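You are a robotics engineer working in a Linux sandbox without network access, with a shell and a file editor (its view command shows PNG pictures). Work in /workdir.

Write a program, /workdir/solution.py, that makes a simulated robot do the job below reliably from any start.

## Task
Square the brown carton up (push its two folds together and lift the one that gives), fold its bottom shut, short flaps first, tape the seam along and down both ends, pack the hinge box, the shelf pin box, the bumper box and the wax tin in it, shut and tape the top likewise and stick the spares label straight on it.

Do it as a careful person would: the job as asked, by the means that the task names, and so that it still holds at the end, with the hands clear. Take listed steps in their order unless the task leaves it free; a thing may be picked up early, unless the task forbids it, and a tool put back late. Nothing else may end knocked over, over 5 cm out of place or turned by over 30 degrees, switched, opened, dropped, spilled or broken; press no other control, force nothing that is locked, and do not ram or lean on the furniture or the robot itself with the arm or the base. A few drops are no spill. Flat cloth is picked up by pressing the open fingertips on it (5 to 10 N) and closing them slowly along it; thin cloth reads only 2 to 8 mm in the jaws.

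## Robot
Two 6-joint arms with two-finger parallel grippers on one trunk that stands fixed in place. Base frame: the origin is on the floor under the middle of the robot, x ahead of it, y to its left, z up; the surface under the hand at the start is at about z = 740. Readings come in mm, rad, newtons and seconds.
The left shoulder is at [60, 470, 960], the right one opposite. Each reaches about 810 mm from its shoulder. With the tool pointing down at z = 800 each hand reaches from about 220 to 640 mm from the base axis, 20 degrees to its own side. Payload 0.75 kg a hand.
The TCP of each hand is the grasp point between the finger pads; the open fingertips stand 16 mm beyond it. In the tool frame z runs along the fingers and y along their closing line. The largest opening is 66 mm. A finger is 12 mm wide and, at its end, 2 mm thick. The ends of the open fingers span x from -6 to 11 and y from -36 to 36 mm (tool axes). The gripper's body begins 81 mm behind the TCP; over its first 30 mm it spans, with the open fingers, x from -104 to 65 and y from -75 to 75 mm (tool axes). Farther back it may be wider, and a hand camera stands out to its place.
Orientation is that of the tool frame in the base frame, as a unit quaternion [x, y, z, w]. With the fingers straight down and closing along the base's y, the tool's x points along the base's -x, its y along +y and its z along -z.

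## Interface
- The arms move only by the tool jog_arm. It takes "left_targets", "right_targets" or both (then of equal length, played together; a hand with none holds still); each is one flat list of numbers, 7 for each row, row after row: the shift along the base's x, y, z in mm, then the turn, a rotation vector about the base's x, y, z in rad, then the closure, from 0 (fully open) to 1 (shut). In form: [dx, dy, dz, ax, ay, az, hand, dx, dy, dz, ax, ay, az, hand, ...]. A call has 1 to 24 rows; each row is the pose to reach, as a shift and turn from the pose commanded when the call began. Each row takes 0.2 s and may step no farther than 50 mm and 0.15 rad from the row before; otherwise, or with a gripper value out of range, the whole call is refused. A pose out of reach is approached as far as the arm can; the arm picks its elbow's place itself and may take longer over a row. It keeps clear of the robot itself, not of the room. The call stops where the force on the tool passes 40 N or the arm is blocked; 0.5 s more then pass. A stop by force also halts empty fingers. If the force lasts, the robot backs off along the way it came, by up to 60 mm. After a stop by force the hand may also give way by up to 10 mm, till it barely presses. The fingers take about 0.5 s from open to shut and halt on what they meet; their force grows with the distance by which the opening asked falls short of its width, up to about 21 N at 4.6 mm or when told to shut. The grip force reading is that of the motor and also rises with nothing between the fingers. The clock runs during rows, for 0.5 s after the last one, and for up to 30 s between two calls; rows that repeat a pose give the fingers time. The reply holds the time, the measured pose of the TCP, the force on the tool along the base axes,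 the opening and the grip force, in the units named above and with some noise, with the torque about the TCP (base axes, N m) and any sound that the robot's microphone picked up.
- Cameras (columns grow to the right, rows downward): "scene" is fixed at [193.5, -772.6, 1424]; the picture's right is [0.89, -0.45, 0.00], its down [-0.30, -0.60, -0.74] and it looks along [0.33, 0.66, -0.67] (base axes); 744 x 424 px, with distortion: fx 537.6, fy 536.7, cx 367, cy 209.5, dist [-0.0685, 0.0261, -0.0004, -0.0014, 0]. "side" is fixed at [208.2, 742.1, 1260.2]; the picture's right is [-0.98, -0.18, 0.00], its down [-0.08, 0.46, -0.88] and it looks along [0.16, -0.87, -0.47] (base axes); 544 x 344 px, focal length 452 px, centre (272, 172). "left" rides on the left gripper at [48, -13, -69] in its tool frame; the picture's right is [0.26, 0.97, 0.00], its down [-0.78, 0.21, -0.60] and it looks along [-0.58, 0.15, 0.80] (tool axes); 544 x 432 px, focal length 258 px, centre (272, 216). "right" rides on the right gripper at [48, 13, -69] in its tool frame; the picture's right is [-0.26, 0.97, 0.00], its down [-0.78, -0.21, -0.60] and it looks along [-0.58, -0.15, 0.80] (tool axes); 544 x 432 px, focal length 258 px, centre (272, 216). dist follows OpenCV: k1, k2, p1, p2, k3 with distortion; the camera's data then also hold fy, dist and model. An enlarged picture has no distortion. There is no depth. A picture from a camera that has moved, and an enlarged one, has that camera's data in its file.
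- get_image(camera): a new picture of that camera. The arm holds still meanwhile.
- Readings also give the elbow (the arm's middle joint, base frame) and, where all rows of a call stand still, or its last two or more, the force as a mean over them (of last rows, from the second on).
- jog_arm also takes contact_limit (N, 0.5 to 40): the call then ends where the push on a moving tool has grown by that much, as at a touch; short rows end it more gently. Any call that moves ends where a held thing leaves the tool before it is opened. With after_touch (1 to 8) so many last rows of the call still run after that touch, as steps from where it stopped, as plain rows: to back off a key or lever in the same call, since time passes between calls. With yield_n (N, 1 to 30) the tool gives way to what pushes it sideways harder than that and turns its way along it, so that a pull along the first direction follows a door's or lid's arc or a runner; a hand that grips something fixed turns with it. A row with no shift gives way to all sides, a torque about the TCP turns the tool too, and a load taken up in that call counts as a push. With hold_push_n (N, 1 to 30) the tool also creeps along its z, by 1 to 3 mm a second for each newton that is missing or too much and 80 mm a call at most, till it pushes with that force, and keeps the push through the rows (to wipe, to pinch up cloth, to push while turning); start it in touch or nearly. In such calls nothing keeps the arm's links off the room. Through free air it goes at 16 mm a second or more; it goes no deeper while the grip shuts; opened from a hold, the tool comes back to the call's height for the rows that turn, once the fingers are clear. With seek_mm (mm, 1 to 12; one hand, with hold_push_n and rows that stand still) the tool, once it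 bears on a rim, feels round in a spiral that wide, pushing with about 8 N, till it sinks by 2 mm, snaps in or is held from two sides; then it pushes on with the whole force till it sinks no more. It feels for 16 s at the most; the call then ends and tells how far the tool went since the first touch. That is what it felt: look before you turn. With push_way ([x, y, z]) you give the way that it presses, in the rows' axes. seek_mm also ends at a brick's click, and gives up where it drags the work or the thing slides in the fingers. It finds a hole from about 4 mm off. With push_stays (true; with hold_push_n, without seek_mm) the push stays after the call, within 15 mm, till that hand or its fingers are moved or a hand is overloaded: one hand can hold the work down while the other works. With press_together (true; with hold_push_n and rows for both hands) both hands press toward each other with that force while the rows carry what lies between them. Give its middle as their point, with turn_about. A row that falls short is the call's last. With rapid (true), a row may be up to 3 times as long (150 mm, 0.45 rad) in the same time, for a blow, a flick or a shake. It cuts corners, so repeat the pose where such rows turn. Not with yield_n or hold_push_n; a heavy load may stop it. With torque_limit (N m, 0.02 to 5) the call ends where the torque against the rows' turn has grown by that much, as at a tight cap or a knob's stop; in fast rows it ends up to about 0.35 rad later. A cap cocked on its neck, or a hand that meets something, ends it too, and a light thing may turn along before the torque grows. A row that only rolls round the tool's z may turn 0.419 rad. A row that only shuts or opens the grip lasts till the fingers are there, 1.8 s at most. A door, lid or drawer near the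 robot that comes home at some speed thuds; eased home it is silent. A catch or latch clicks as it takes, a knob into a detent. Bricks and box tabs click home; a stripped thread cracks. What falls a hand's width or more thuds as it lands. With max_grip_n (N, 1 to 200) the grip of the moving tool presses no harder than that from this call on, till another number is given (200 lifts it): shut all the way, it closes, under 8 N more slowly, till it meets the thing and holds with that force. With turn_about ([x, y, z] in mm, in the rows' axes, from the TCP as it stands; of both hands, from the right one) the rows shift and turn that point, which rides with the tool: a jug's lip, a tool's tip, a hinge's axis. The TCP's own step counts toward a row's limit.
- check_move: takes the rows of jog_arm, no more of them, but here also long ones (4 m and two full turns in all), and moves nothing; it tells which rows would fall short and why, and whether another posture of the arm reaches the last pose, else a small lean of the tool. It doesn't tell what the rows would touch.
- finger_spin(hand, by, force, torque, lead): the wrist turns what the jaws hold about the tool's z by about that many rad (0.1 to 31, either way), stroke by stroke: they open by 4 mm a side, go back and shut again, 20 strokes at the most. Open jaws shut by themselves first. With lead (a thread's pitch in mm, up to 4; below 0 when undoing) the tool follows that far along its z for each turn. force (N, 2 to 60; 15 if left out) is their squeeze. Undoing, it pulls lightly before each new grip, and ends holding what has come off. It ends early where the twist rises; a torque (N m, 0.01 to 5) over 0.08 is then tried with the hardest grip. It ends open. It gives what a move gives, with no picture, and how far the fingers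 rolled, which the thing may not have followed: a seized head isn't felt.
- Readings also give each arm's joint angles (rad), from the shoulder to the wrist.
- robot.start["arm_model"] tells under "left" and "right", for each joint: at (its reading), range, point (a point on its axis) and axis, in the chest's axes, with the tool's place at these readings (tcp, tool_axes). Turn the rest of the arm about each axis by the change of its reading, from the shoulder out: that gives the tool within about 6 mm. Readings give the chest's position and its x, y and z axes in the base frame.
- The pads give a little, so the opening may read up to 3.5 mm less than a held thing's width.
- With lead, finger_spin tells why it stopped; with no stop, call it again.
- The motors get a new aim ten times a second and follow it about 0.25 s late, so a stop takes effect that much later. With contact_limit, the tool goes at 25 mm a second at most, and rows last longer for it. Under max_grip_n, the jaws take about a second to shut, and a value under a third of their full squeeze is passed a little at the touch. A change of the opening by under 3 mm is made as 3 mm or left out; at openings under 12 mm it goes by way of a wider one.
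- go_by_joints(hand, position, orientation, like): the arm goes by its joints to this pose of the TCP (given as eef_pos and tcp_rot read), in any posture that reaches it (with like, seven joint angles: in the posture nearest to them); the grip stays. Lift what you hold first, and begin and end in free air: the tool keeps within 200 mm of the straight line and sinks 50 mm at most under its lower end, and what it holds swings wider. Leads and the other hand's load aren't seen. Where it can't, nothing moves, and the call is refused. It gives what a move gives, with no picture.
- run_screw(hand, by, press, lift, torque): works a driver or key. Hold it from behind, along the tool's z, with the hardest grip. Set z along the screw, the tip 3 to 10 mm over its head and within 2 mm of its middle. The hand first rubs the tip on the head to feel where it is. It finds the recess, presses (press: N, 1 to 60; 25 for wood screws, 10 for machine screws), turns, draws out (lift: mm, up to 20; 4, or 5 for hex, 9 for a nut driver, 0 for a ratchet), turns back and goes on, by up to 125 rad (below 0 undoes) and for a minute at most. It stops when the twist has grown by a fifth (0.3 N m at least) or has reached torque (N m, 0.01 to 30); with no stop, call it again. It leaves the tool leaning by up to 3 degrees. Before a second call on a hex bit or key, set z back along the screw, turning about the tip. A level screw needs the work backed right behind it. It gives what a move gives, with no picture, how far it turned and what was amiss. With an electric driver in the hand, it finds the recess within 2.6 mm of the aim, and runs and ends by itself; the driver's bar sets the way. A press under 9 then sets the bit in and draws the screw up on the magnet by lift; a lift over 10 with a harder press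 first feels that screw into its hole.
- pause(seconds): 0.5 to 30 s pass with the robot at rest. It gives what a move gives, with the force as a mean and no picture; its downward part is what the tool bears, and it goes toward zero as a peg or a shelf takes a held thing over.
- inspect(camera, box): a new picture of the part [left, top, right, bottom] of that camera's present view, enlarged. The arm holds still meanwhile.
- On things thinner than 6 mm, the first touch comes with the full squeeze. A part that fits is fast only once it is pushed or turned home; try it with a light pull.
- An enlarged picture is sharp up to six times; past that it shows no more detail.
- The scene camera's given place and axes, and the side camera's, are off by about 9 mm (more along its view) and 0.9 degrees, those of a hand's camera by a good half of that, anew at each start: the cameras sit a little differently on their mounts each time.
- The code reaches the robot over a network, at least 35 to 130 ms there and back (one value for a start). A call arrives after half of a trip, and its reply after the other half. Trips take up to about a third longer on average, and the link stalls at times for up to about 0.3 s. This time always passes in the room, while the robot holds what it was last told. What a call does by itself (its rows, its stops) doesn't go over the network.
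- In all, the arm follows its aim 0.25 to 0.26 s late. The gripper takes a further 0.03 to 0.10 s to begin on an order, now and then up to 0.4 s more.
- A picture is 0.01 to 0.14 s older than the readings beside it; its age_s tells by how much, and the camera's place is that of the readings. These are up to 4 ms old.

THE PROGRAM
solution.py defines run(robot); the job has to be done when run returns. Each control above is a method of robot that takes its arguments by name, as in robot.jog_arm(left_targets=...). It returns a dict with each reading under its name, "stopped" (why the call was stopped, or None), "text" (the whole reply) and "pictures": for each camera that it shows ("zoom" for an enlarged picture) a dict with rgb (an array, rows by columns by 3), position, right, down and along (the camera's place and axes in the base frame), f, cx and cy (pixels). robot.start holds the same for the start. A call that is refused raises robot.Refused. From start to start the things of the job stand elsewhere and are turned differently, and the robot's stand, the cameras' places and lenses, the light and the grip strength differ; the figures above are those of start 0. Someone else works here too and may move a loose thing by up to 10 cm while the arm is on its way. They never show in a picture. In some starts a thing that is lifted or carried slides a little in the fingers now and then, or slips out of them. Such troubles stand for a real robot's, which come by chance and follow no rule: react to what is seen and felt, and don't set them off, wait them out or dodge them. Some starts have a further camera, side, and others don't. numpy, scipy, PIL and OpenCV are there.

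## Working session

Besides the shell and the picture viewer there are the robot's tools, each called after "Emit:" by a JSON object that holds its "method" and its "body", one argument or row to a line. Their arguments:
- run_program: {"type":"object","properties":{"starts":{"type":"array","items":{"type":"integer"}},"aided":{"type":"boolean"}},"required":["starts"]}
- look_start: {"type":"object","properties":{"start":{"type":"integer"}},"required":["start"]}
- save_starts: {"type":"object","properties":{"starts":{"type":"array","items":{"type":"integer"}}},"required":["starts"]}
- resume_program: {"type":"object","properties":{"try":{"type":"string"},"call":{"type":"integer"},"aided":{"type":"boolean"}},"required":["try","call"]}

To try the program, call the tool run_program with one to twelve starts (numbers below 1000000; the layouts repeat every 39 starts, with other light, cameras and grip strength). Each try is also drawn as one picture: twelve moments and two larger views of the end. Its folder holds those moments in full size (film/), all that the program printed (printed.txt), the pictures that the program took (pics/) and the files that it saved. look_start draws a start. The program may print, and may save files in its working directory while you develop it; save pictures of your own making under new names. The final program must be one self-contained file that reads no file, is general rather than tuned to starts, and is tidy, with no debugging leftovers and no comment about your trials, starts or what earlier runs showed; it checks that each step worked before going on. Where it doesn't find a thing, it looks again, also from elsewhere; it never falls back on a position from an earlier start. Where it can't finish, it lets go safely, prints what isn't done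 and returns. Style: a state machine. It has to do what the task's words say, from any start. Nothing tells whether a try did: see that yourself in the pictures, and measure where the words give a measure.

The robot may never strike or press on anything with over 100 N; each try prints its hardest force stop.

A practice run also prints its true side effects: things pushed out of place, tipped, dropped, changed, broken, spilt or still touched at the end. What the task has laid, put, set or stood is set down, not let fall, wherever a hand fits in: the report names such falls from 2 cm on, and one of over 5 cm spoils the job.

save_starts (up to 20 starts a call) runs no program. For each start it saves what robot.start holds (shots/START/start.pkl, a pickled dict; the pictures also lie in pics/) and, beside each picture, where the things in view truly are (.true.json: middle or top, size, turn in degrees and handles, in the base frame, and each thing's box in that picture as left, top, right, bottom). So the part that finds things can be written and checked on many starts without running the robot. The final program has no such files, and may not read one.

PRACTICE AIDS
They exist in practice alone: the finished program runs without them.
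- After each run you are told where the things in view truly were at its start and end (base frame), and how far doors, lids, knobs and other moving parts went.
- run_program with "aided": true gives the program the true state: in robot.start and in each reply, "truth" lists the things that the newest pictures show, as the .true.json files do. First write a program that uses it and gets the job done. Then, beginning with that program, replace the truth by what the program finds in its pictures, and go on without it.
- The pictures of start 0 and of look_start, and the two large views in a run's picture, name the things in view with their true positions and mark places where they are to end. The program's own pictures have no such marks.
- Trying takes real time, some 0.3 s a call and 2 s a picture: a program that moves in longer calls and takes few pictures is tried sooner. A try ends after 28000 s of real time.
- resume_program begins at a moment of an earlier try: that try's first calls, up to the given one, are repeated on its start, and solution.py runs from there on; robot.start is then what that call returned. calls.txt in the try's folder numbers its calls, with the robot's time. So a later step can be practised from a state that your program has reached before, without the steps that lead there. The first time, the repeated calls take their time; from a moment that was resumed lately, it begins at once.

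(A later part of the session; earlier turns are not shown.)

```bash
cd /workdir && ls && wc -l src/*.py && cat src/a_core.py src/b_vision.py
```

```text
ana.py
ba.py
bak
cal
cal.pkl
design.py
dev.py
dry.py
e.py
e0.py
e1.py
fit.py
gen.py
idn.py
lay.py
lay2.py
lg.py
lib0.py
lr.sh
mk.sh
mont.py
off.py
pics
plot.py
runs
sfm.py
sh.sh
shots
sm.py
solution.py
src
start0
sub.py
t.py
t1.py
t2.py
tr.sh
v
   376 src/a_core.py
   276 src/b_vision.py
   325 src/c_world.py
   132 src/d_worker.py
   258 src/e_prepare.py
   349 src/f_erect.py
   129 src/g_close.py
   138 src/h_tape.py
   105 src/i_pack.py
    92 src/j_label.py
   125 src/z_job.py
  2305 total
import copy
import itertools
from collections import Counter, namedtuple
from contextlib import suppress

import cv2
import numpy as np
from scipy.spatial.transform import Rotation

LEFT, RIGHT = "left", "right"
HANDS = (LEFT, RIGHT)
SIDE = {LEFT: 1, RIGHT: -1}
TABLE = 740.0


class Failure(Exception):
    """A step did not work."""


class Stopped(Failure):
    """The robot ended a move by itself: it met something, or lost what it held."""


# ------------------------------------------------------------------ geometry

def vec(*values):
    return np.array(values, float)


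EX, EY, EZ = np.eye(3)
ZERO = np.zeros(3)
DOWN = np.diag([-1.0, 1.0, -1.0])


def unit(v):
    return np.asarray(v, float) / np.linalg.norm(v)


def turn(rotvec):
    return cv2.Rodrigues(np.asarray(rotvec, float))[0]


def turn_of(matrix):
    return Rotation.from_matrix(matrix).as_rotvec()


def rx(degrees):
    return turn(EX * np.radians(degrees))


def ry(degrees):
    return turn(EY * np.radians(degrees))


def rz(degrees):
    return turn(EZ * np.radians(degrees))


def frame(z, y):
    """Axes with this z and a y as near as can be to the given one."""
    z = unit(z)
    y = unit(y - z * np.dot(y, z))
    return np.column_stack([np.cross(y, z), y, z])


def heading(v):
    return np.degrees(np.arctan2(v[1], v[0]))


def wrap(angle, period=2 * np.pi):
    return (angle + period / 2) % period - period / 2


def blend(a, b, k):
    """The pose at the share k of the way from pose a to pose b."""
    return a[0] + k * (b[0] - a[0]), turn(k * turn_of(b[1] @ a[1].T)) @ a[1]


def apart(a, b):
    """Distance and angle between two poses."""
    return np.linalg.norm(a[0] - b[0]), np.arccos(np.clip((np.trace(a[1].T @ b[1]) - 1) / 2, -1, 1))


def dense(way):
    """A way of poses with more poses in between."""
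    poses = way[:1]
    for a, b in zip(way, way[1:]):
        distance, angle = apart(a, b)
        poses += [blend(a, b, k) for k in np.linspace(0, 1, 2 + int(max(distance / 35, angle / 0.25)))[1:]]
    return poses


def shifted(pose, shift):
    return pose[0] + shift, pose[1]


def lean(back, degrees):
    """Tool axes that lean from upright toward a level direction, with the camera underneath."""
    return frame(-EZ - np.tan(np.radians(degrees)) * back, np.cross(back, EZ))


def tip_at(point, R, x=10.0, y=0.0):
    """The pose with these axes that brings a point of the fingertips' plane to a place."""
    return point - R @ vec(x, y, 16), R


def eye(target, distance, azimuth, tilt, roll=0):
    """The pose from which a hand's camera sees a target from this side, past the fingertips."""
    sight = lean(rz(azimuth) @ EX, tilt) @ rz(roll)
    R = sight @ ry(22)
    return target - distance * sight[:, 2] - R @ vec(48, 0, -69), R


def held(pose, hold):
    """Where the hand is if a thing has this pose; hold is the hand's pose in the thing's frame."""
    return pose[0] + pose[1] @ hold[0], pose[1] @ hold[1]


def closure(opening):
    return float(np.clip(1 - opening / 66, 0, 1))


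def inverse(pose):
    return -pose[1].T @ pose[0], pose[1].T


# ---------------------------------------------------------------------- arms

class Arm:
    """Kinematics, calibration and servo model of one arm.

    Joint vectors are motor readings. The robot's rows refer to the nominal
    chain; `pose` and `solve` refer to the calibrated one."""

    UPPER, FORE, HAND = np.hypot(60, 300), 300.0, 199.7
    LIMITS = np.array([[-3.05, -1.81, 0.55, -3.05, -1.83, -3.05], [3.05, 1.22, 3.0, 3.05, 2.19, 3.05]])
    STIFFNESS = vec(65, 400, 400, 70, 120, 50)
    SAG = vec(0, 0.0023, 0.0023, 0.013, 0.009, 0.006)
    STICTION = vec(0.004, 0.009, 0.007, 0.004, 0.002, 0.004)
    TOOL = np.array([[0.0, 0, 1], [0, 1, 0], [-1, 0, 0]])

    def __init__(self, hand):
        self.hand = hand
        self.sense = -SIDE[hand]
        self.shoulder = vec(60, 470 * SIDE[hand], 960)
        self.errors = np.zeros(18)  # joint offsets, base shift and tilt, camera shift and tilt
        self.q = self.command = self.goal = None
        self.slip = np.zeros(6)
        self.grip = 0.0
        self.load = ZERO
        self.carried = np.zeros((0, 3))  # points on what the hand holds
        self.table_tone = None

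    @property
    def aim(self):
        return self.pose(self.goal)

    def unload(self):
        self.load, self.carried = ZERO, np.zeros((0, 3))

    def chain(self, q):
        """Nominal TCP, tool axes, and each joint's point and axis."""
        s = self.sense
        points, axes, at, R = [], [], self.shoulder, np.eye(3)
        links = ((s * EZ, q[0], ZERO), (EY, q[1], vec(60, 0, 300)), (EY, q[2] - np.pi / 2, self.FORE * EX),
                 (s * EX, q[3], ZERO), (EY, q[4], ZERO), (s * EX, q[5], self.HAND * EX))
        for axis, angle, link in links:
            points.append(at)
            axes.append(R @ axis)
            R = R @ turn(axis * angle)
            at = at + R @ link
        return at, R @ self.TOOL, np.array(points), np.array(axes)

    def pose(self, q=None, errors=None):
        e = self.errors if errors is None else errors
        p, R = self.chain((self.q if q is None else q) + e[:6])[:2]
        tilt = turn(e[9:12])
        return self.shoulder + e[6:9] + tilt @ (p - self.shoulder), tilt @ R

    def solutions(self, p, R):
        """The two wrist postures for a pose; none if it is out of reach."""
        tilt = turn(self.errors[9:12])
        R = tilt.T @ R
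        w = tilt.T @ (p - self.shoulder - self.errors[6:9]) - R[:, 2] * self.HAND
        cos_elbow = (w @ w - self.UPPER ** 2 - self.FORE ** 2) / (2 * self.UPPER * self.FORE)
        if abs(cos_elbow) > 1:
            return []
        elbow, bend, waist = np.arccos(cos_elbow), np.arctan2(60, 300), np.arctan2(w[1], w[0])
        lift = (np.arctan2(np.hypot(w[0], w[1]), w[2]) - bend
                - np.arctan2(self.FORE * np.sin(elbow), self.UPPER + self.FORE * np.cos(elbow)))
        M = (turn(EZ * waist) @ turn(EY * (lift + elbow + bend - np.pi / 2))).T @ R @ self.TOOL.T
        s = self.sense
        return [wrap(vec(s * waist, lift, elbow + bend, s * np.arctan2(k * M[1, 0], -k * M[2, 0]),
                         k * np.arccos(np.clip(M[0, 0], -1, 1)), s * np.arctan2(k * M[0, 1], k * M[0, 2]))
                     - self.errors[:6]) for k in (1, -1)]

    def track(self, poses, q):
        """Joint angles along poses, going on from q without a jump; None if out of reach."""
        out = []
        for p, R in poses:
            options = [q + wrap(s - q) for s in self.solutions(p, R)]
            if not options:
                return None
            q = min(options, key=lambda s: np.abs(s - q).sum())
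            out.append(q)
        return np.array(out)

    def margin(self, Q):
        """How far a joint track stays from the joint limits and from the straight wrist."""
        if Q is None:
            return -9.0
        Q = np.atleast_2d(Q)
        return min((Q - self.LIMITS[0]).min(), (self.LIMITS[1] - Q).min(), np.abs(Q[:, 4]).min() - 0.1)

    def between(self, postures):
        """A joint track through postures, in steps that fit into a row each."""
        track = [postures[0]]
        for a, b in zip(postures, postures[1:]):
            poses = [self.chain(q)[:2] for q in np.linspace(a, b, 7)]
            rows = max(6 * max(d / 42, angle / 0.135) for d, angle in map(apart, poses, poses[1:]))
            track += list(np.linspace(a, b, int(max(rows, np.abs(b - a).max() / 0.2)) + 2)[1:])
        return np.array(track)

    def lead(self, q, force=ZERO):
        """How far the command must run ahead of q against gravity and friction, and to exert a force."""
        p, R, points, axes = self.chain(q)
        elbow, wrist = points[2], points[3]
        masses = ((0.8, (self.shoulder + elbow) / 2, 2), (0.9, (elbow + wrist) / 2, 3), (0.3, wrist, 3),
                  (0.75, p + R @ vec(-15, 0, -110), 6))
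        weight = sum(9.81e-3 * m * np.cross(axes, c - points)[:, 2] * (np.arange(6) < n) for m, c, n in masses)
        push = np.cross(axes, p - points) @ (force + self.load) / 1000
        return self.SAG * weight + self.STICTION * self.slip + push / self.STIFFNESS


class Rig:
    """The robot in the calibrated frame."""

    def __init__(self, robot):
        self.robot = robot
        self.arms = {h: Arm(h) for h in HANDS}
        self.reply = None
        self.read(robot.start)
        for arm in self.arms.values():
            self.rebase(arm)

    def read(self, reply):
        if "left_joint angles" not in reply:
            return reply
        self.reply = reply
        for h, arm in self.arms.items():
            arm.q = np.delete(np.array(reply[h + "_joint angles"], float), 2)
        return reply

    @staticmethod
    def rebase(arm):
        """The hand is free: what it was told follows from where it is."""
        arm.command = arm.q + arm.lead(arm.q)
        arm.goal = arm.q

    def pose(self, hand):
        return self.arms[hand].pose()

    def force(self, hand):
        return np.array(self.reply[hand + "_wrist_force"], float)

    def opening(self, hand):
        return self.reply[hand + "_opening"]

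    def play(self, commands, **options):
        """Send joint commands, equally many for each hand."""
        poses = {h: [self.arms[h].chain(q)[:2] for q in [self.arms[h].command, *Q]] for h, Q in commands.items()}
        limit = 2.9 if options.get("rapid") else 0.97
        rows = {h: [] for h in commands}
        for i in range(len(next(iter(commands.values())))):
            gaps = [apart(P[i], P[i + 1]) for P in poses.values()]
            n = max(1, int(np.ceil(max(max(d / 50, a / 0.15) for d, a in gaps) / limit)))
            for h, P in poses.items():
                rows[h] += [blend(P[i], P[i + 1], k / n) for k in range(1, n + 1)]
        origin = {h: P[0] for h, P in poses.items()}
        for first in range(0, len(next(iter(rows.values()))), 24):
            targets = {}
            for h, P in rows.items():
                p0, R0 = origin[h]
                part = P[first:first + 24]
                targets[h + "_targets"] = [float(x) for p, R in part
                                           for x in (*(p - p0), *turn_of(R @ R0.T), self.arms[h].grip)]
                origin[h] = part[-1]
            stopped = self.read(self.robot.jog_arm(**targets, **options))["stopped"]
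            if stopped:
                for h in commands:
                    self.arms[h].command = self.arms[h].goal = self.arms[h].q
                raise Stopped(stopped)
        for h, Q in commands.items():
            self.arms[h].command = Q[-1]

    def follow(self, tracks, forces=None, free=True, rest=1, **options):
        """Run joint tracks. forces: what each hand is to exert, one vector or one for each point of its track."""
        commands = {}
        for h, Q in tracks.items():
            arm = self.arms[h]
            F = np.broadcast_to((forces or {}).get(h, ZERO), (len(Q), 3))
            last, out = arm.goal if forces and h in forces else arm.q, []
            for q, f in zip(Q, F):
                arm.slip, last = np.clip(arm.slip + (q - last) / 0.002, -1, 1), q
                out.append(q + arm.lead(q, f))
            commands[h] = out + out[-1:] * rest
        self.play(commands, **options)
        for h, Q in tracks.items():
            if free and not forces:
                self.rebase(self.arms[h])
            self.arms[h].goal = Q[-1]

    def move(self, ways, step=35.0, forces=None, **options):
        """Move in straight lines through waypoints (pose lists of equal length), the hands in step.

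        forces: for each hand one vector, or one for the start and one for each waypoint."""
        ways = {h: [self.arms[h].aim, *way] for h, way in ways.items()}
        shares = []
        for i in range(len(next(iter(ways.values()))) - 1):
            gaps = [apart(way[i], way[i + 1]) for way in ways.values()]
            n = max(1, int(np.ceil(max(max(d / step, a / min(0.13, step / 150)) for d, a in gaps))))
            shares += [(i, k / n) for k in range(1, n + 1)]
        tracks, pushes = {}, {}
        for h, way in ways.items():
            arm = self.arms[h]
            tracks[h] = arm.track([blend(way[i], way[i + 1], k) for i, k in shares], arm.q)
            if tracks[h] is None or (tracks[h] < arm.LIMITS[0] - 0.02).any() or (tracks[h] > arm.LIMITS[1] + 0.02).any():
                raise Failure(f"the {h} arm cannot reach {np.round(way[-1][0])}")
            if forces and h in forces:
                F = np.broadcast_to(forces[h], (len(way), 3))
                pushes[h] = np.array([F[i] + k * (F[i + 1] - F[i]) for i, k in shares])
        self.follow(tracks, pushes, **options)

    def place(self, goals, within=2.0, tries=2, **options):
        """Bring free hands to poses and correct what is left."""
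        for _ in range(tries + 1):
            self.move({h: [goal] for h, goal in goals.items()}, **options)
            gaps = {h: apart(self.pose(h), goal) for h, goal in goals.items()}
            goals = {h: goal for h, goal in goals.items() if gaps[h][0] > within or gaps[h][1] > within / 100}
            if not goals:
                return

    def lift_off(self, shifts, step=15):
        """Stop pressing, so that nothing is dragged along, and then move the hands by shifts from where they are."""
        for h in shifts:
            self.arms[h].goal = self.arms[h].q
        self.move({h: [shifted(self.pose(h), shift) for shift in (ZERO, *way)] for h, way in shifts.items()}, step)

    def sweep(self, routes):
        """Go by the joints through postures, which is for free air only; a straight wrist is passed in one quick row."""
        for _ in range(3):
            for h, arm in ((h, self.arms[h]) for h in routes):
                route = [arm.q, *routes[h]]
                while flips := [i for i in range(1, len(route)) if route[i - 1][4] * route[i][4] < 0]:
                    before, after = route[flips[0] - 1:flips[0] + 1]
                    near = before + (after - before) * before[4] / (before[4] - after[4])
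                    near[4] = 0.21 * np.sign(before[4])
                    self.interpolate({h: [*route[1:flips[0]], near]})
                    self.follow({h: [arm.q - 2 * near[4] * np.eye(6)[4]]}, rapid=True)
                    route = [after, *route[flips[0]:]]
                routes[h] = route[1:]
            self.interpolate(routes)
            routes = {h: route[-1:] for h, route in routes.items() if np.abs(self.arms[h].q - route[-1]).max() > 0.25}
            if not routes:
                return
        raise Failure("an arm did not get to its posture")

    def interpolate(self, routes):
        tracks = {h: self.arms[h].between([self.arms[h].q, *route])[1:] for h, route in routes.items()}
        rows = max(map(len, tracks.values()))
        self.follow({h: Q[np.minimum(np.arange(rows), len(Q) - 1)] for h, Q in tracks.items()})

    def grip(self, closures, **options):
        for h, closure in closures.items():
            self.arms[h].grip = closure
        self.play({h: [self.arms[h].command] * 2 for h in closures}, **options)


# ------------------------------------------------------------------ pictures

def corners(*spans):
    """The corners of the box with these spans along x, y and z."""
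    return np.array(list(itertools.product(*spans)), float)


def drum(x, y, radius, heights):
    """Points round an upright cylinder."""
    return np.array([(x + radius * np.cos(a), y + radius * np.sin(a), z)
                     for a in np.linspace(0, 2 * np.pi, 24, endpoint=False) for z in heights])


def finger(opening, side):
    """Points that enclose one finger, in the tool frame."""
    inner = side * opening / 2
    return np.vstack([corners((-3, 10), (inner, inner + side * 3), (16,)),
                      corners((-36, 25), (inner, inner + side * 38), (-62,))])


COLOURS = {  # mean and spread of warmth and of distance from green, against the table's
    "table": ((0.03, 0.0), (0.11, 0.04)), "grey": ((0.01, 0.165), (0.09, 0.04)),
    "card": ((0.35, 0.14), (0.09, 0.045)), "tape": ((0.8, 0.07), (0.13, 0.08)),
    "blue": ((-0.55, 0.17), (0.13, 0.09)), "red": ((0.55, 0.72), (0.2, 0.15)),
    "green": ((-0.05, -0.4), (0.15, 0.07)), "yellow": ((1.15, -0.5), (0.3, 0.15))}


class View:
    """A picture of a hand camera, placed by the arm's calibration."""

    def __init__(self, arm, picture, opening):
        self.arm, self.q, self.opening = arm, arm.q, opening
        self.rgb, self.f, self.centre = picture["rgb"], picture["f"], vec(picture["cx"], picture["cy"]) - 0.5
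        p, R = arm.chain(arm.q)[:2]
        axes = Rotation.from_matrix(np.column_stack([picture[k] for k in ("right", "down", "along")])).as_matrix()
        self.mount = R.T @ (picture["position"] - p), R.T @ axes
        self.settle()

    def placed(self, errors):
        p, R = self.arm.pose(self.q, errors)
        return p + R @ (self.mount[0] + errors[12:15]), R @ turn(errors[15:18]) @ self.mount[1]

    def settle(self):
        """Take the arm's present calibration over."""
        self.at, self.axes = self.placed(self.arm.errors)
        self.shares, self.known = None, {}
        p, R = self.arm.pose(self.q)
        self.hidden = cv2.dilate(self.paint([p + finger(self.opening, s) @ R.T for s in (1, -1)]), np.ones((15, 15))) > 0

    def project(self, points):
        local = (points - self.at) @ self.axes
        return self.centre + self.f * local[..., :2] / np.maximum(local[..., 2:], 5)

    def rays(self, pixels):
        """Unit directions in the camera's own axes."""
        local = np.insert((pixels - self.centre) / self.f, 2, 1, axis=-1)
        return local / np.linalg.norm(local, axis=-1, keepdims=True)

    def outlines(self, solids):
        """The outlines of convex solids, as far as they are in front of the camera, in sixteenths of a pixel."""
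        for points in solids:
            depth = (points - self.at) @ self.axes[:, 2] - 10
            if depth.max() <= 0:
                continue
            if depth.min() < 0:
                near, far = points[depth <= 0], points[depth > 0, None]
                share = depth[depth > 0, None] / (depth[depth > 0, None] - depth[depth <= 0])
                points = np.vstack([far[:, 0], (far + share[..., None] * (near - far)).reshape(-1, 3)])
            yield cv2.convexHull((self.project(points) * 16).round().astype(np.int32))

    def paint(self, solids):
        """A mask of what these convex solids cover."""
        mask = np.zeros(self.rgb.shape[:2], np.uint8)
        for outline in self.outlines(solids):
            cv2.fillConvexPoly(mask, outline, 1, shift=4)
        return mask

    def tones(self):
        """For each pixel: how warm it is, how far from green, and how bright, all as logarithms."""
        r, g, b = np.moveaxis(np.log(cv2.GaussianBlur(self.rgb.astype(np.float32), (0, 0), 0.8) + 6), 2, 0)
        return np.dstack([0.6 * (r - g) - 0.8 * (b - g), 0.8 * (r - g) + 0.6 * (b - g), (r + g + b) / 3])

    def evidence(self, own, maybe=()):
        """1 where a pixel has one of the own colours, -1 where it has not, 0 where that tells nothing."""
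        if self.shares is None:
            tones = self.tones() - self.arm.table_tone
            cost = np.array([(((tones[..., :2] - mean) / spread) ** 2).sum(2) for mean, spread in COLOURS.values()],
                            np.float32)
            odds = np.exp((cost.min(0) - cost) / 2)
            self.shares = dict(zip(COLOURS, (odds / odds.sum(0)).astype(np.float16)))
            grey, bright = self.shares.pop("grey"), np.clip(tones[..., 2] / 0.2 + 0.5, 0, 1)
            self.shares.update(white=grey * bright, dark=grey * (1 - bright))
            self.lit = np.clip((tones[..., 2] + 1.9) / 0.4, 0, 1) * ~self.hidden
        if (own, maybe) not in self.known:
            plus, zero = (sum(self.shares[c].astype(np.float32) for c in group) for group in (own, maybe))
            self.known[own, maybe] = ((2 * plus + zero - 1) * self.lit).astype(np.float32)
        return self.known[own, maybe]

    def total(self, solids, image):
        """The sum of an image over what the solids cover."""
        outlines = list(self.outlines(solids))
        if not outlines:
            return 0.0
        points = np.vstack(outlines)[:, 0] // 16
        low = np.maximum(points.min(0) - 1, 0)
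        part = image[low[1]:max(points[:, 1].max() + 2, 0), low[0]:max(points[:, 0].max() + 2, 0)]
        if not part.size:
            return 0.0
        mask = np.zeros(part.shape, np.uint8)
        for outline in outlines:
            cv2.fillConvexPoly(mask, outline - low * 16, 1, shift=4)
        return cv2.mean(part, mask)[0] * cv2.countNonZero(mask)

    def from_above(self, image, grid):
        """An image of this view resampled at a grid of points; zero where they are not seen."""
        pixels = self.project(grid).astype(np.float32)
        pixels[(grid - self.at) @ self.axes[:, 2] < 50] = -99
        return cv2.remap(image, pixels, None, cv2.INTER_LINEAR)


def level_grid(xs, ys, z):
    return np.dstack([*np.meshgrid(xs, ys, indexing="ij"), np.full((len(xs), len(ys)), z)])


# --------------------------------------------------------------- calibration

def features(view):
    """Pixels and descriptors of features, found in the picture as it is and as seen from above."""
    sift, pitch = cv2.SIFT_create(contrastThreshold=0.012), 0.8
    grey, clear = cv2.cvtColor(view.rgb, cv2.COLOR_RGB2GRAY), (~view.hidden).astype(np.uint8)
    grid = level_grid(np.arange(200, 820, pitch), np.arange(-600, 400, pitch), TABLE + 10)
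    near = np.linalg.norm(grid - view.at, axis=2) < 600
    pixels, descriptors = [], []
    for flat in (False, True):
        image, mask = grey, clear
        if flat:
            image, mask = view.from_above(grey, grid), cv2.erode(view.from_above(clear, grid) * near, np.ones((9, 9)))
        points, found = sift.detectAndCompute(image, mask)
        if points:
            spots = np.array([point.pt for point in points]) - 0.25
            pixels.append(view.project(grid[0, 0] + pitch * spots[:, ::-1] @ np.eye(2, 3)) if flat else spots)
            descriptors.append(np.sqrt(found / found.sum(1, keepdims=True)))
    return (np.vstack(pixels), np.vstack(descriptors)) if pixels else None


def matches(views):
    """Features seen twice: the two views' numbers and the two pixels of each."""
    found, rows = [features(view) for view in views], []
    for i, j in itertools.combinations([k for k, f in enumerate(found) if f and len(f[0]) > 20], 2):
        likeness = found[i][1] @ found[j][1].T
        best = likeness.argmax(1)
        second, first = (1 - np.partition(likeness, -2, 1)[:, -2:]).T
        keep = (first < 0.64 * second) & (likeness.argmax(0)[best] == np.arange(len(best)))
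        a, b = found[i][0][keep], found[j][0][best[keep]]
        if len(a) >= 12:
            flat = [(u - views[k].centre) / views[k].f for k, u in ((i, a), (j, b))]
            fits = cv2.findEssentialMat(*flat, np.eye(3), cv2.RANSAC, 0.999, 1.5 / views[i].f)[1]
            if fits is not None and fits.sum() >= 12:
                rows += [(i, j, *u, *v) for u, v, ok in zip(a, b, fits.ravel()) if ok]
    rows = np.array(rows).reshape(-1, 6)
    return rows[:, :2].astype(int), rows[:, 2:].reshape(-1, 2, 2)


def calibrate(views):
    """Find the errors of both arms from what their cameras saw twice; returns the points seen."""
    pairs, pixels = matches(views)
    if len(pairs) < 600:
        raise Failure("the cameras see too little to calibrate the arms")
    spread = np.repeat([0.012, 0.05, 2.5, 0.009, 6.0, 0.011], 3)
    rays, owners = views[0].rays(pixels), [HANDS.index(view.arm.hand) for view in views]

    def sights(x):
        errors = x.reshape(2, -1) * spread
        at, axes = map(np.array, zip(*[view.placed(errors[k]) for view, k in zip(views, owners)]))
        return at[pairs], np.einsum("nkij,nkj->nki", axes[pairs], rays)

    def misses(x):
        at, way = sights(x)
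        base = at[:, 1] - at[:, 0]
        return (views[0].f * (np.cross(way[:, 0], way[:, 1]) * base).sum(1)
                / np.linalg.norm(np.cross(base[:, None], way), axis=(1, 2)))

    x = np.zeros(36)
    for scale in (30, 20, 20, 10, 10, 5, 5, 3, 2, 2, 1, 1, 1, 0.7, 0.7):
        miss = misses(x)
        slopes = np.array([misses(x + 1e-4 * d) - miss for d in np.eye(36)]) / 1e-4
        weights = 0.5 / (1 + (miss / scale) ** 2) ** 2 / scale ** 2
        x = x - np.linalg.solve(slopes * weights @ slopes.T + np.eye(36), slopes @ (weights * miss) + x)
    good = np.abs(misses(x)) < 1
    if good.mean() < 0.5:
        raise Failure("the calibration of the arms does not fit the pictures")
    for view, k in zip(views, owners):
        view.arm.errors = x.reshape(2, -1)[k] * spread
        view.settle()
    at, way = (a[good] for a in sights(x))
    wide = (way[:, 0] * way[:, 1]).sum(1) < np.cos(0.3)
    across = np.eye(3) - way[wide, :, :, None] * way[wide, :, None, :]
    return np.linalg.solve(across.sum(1), np.einsum("nkij,nkj->ni", across, at[wide])[..., None])[..., 0]


def table_tone(views):
    """The colour of the table as this camera renders it."""
    patch = [corners((260, 600), (-550, 300), (TABLE,))]
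    tones = np.vstack([view.tones()[(view.paint(patch) > 0) & ~view.hidden][::7] for view in views])
    tone = vec(0.03, -0.16, 0)
    for _ in range(5):
        tone = np.median(tones[(np.abs(tones - tone)[:, :2] < (0.2, 0.06)).all(1)], axis=0)
    return tone.astype(np.float32)


# ------------------------------------------------------------ finding things

def placed(solids, x, y, yaw, z=TABLE):
    """Solids given about their foot, put at a place."""
    R = rz(yaw)
    return [vec(x, y, z) + points @ R.T for points in solids]


def climb(score, start, steps, rounds=5):
    """Pattern search for the top of a score; the steps halve in each round."""
    x, steps = np.array(start, float), np.array(steps, float)
    best = score(x)
    for _ in range(rounds):
        for _ in range(12):
            before = x
            for step in np.diag(steps)[steps > 0]:
                for trial in (x + step, x - step):
                    if (value := score(trial)) > best:
                        x, best = trial, value
                        break
            if x is before:
                break
            if (value := score(2 * x - before)) > best:
                x, best = 2 * x - before, value
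        steps = steps / 2
    return x, best


def fit(views, shape, colours, starts, steps, rounds=5, backdrop=None, inertia=0):
    """The values for which shape(*values) covers the colours best, and how well it does, from -1 to 1.

    With a backdrop, only the pixels in front of that solid count.
    inertia: how many pixels it takes to draw a value one unit away from the first start."""
    images = [view.evidence(*colours) * (1 if backdrop is None else view.paint([backdrop])) for view in views]

    def score(values):
        solids = shape(*values)
        return sum(view.total(solids, image) for view, image in zip(views, images)) - (inertia * np.abs(values - expected)).sum()

    expected = vec(*starts[0])
    starts = sorted(np.array(starts, float), key=score, reverse=True)[:3]
    rough = max((climb(score, start, steps, 2) for start in starts), key=lambda result: result[1])[0]
    values, best = climb(score, rough, np.array(steps) / 4, rounds - 2)
    seen = sum(view.total(shape(*values), np.abs(image)) for view, image in zip(views, images))
    return values, best / max(seen, 150)


def likely_places(views, solids, colours, yaws, region):
    """For each yaw, the place within the region where the top of a thing matches the pictures best."""
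    pitch, top = 4.0, max(points[:, 2].max() for points in solids)
    grid = level_grid(np.arange(60, 860, pitch), np.arange(-860, 620, pitch), TABLE + top)
    plan = sum(view.from_above(view.evidence(*colours), grid) for view in views)
    plan /= 0.5 + sum(view.from_above(np.abs(view.evidence(*colours)), grid) for view in views)
    allowed = region(grid[..., :2])
    reach = int(max(np.hypot(*points[:, :2].T).max() for points in solids) / pitch) + 1
    places = []
    for yaw in yaws:
        kernel = np.zeros((2 * reach + 1,) * 2, np.float32)
        for points in solids:
            outline = ((points @ rz(yaw).T)[:, 1::-1] / pitch + reach).round().astype(np.int32)
            cv2.fillConvexPoly(kernel, cv2.convexHull(outline), 1)
        match = np.where(allowed, cv2.filter2D(plan, -1, kernel, borderType=cv2.BORDER_CONSTANT), -np.inf)
        places.append((*grid.reshape(-1, 3)[match.argmax(), :2], yaw))
    return places
```

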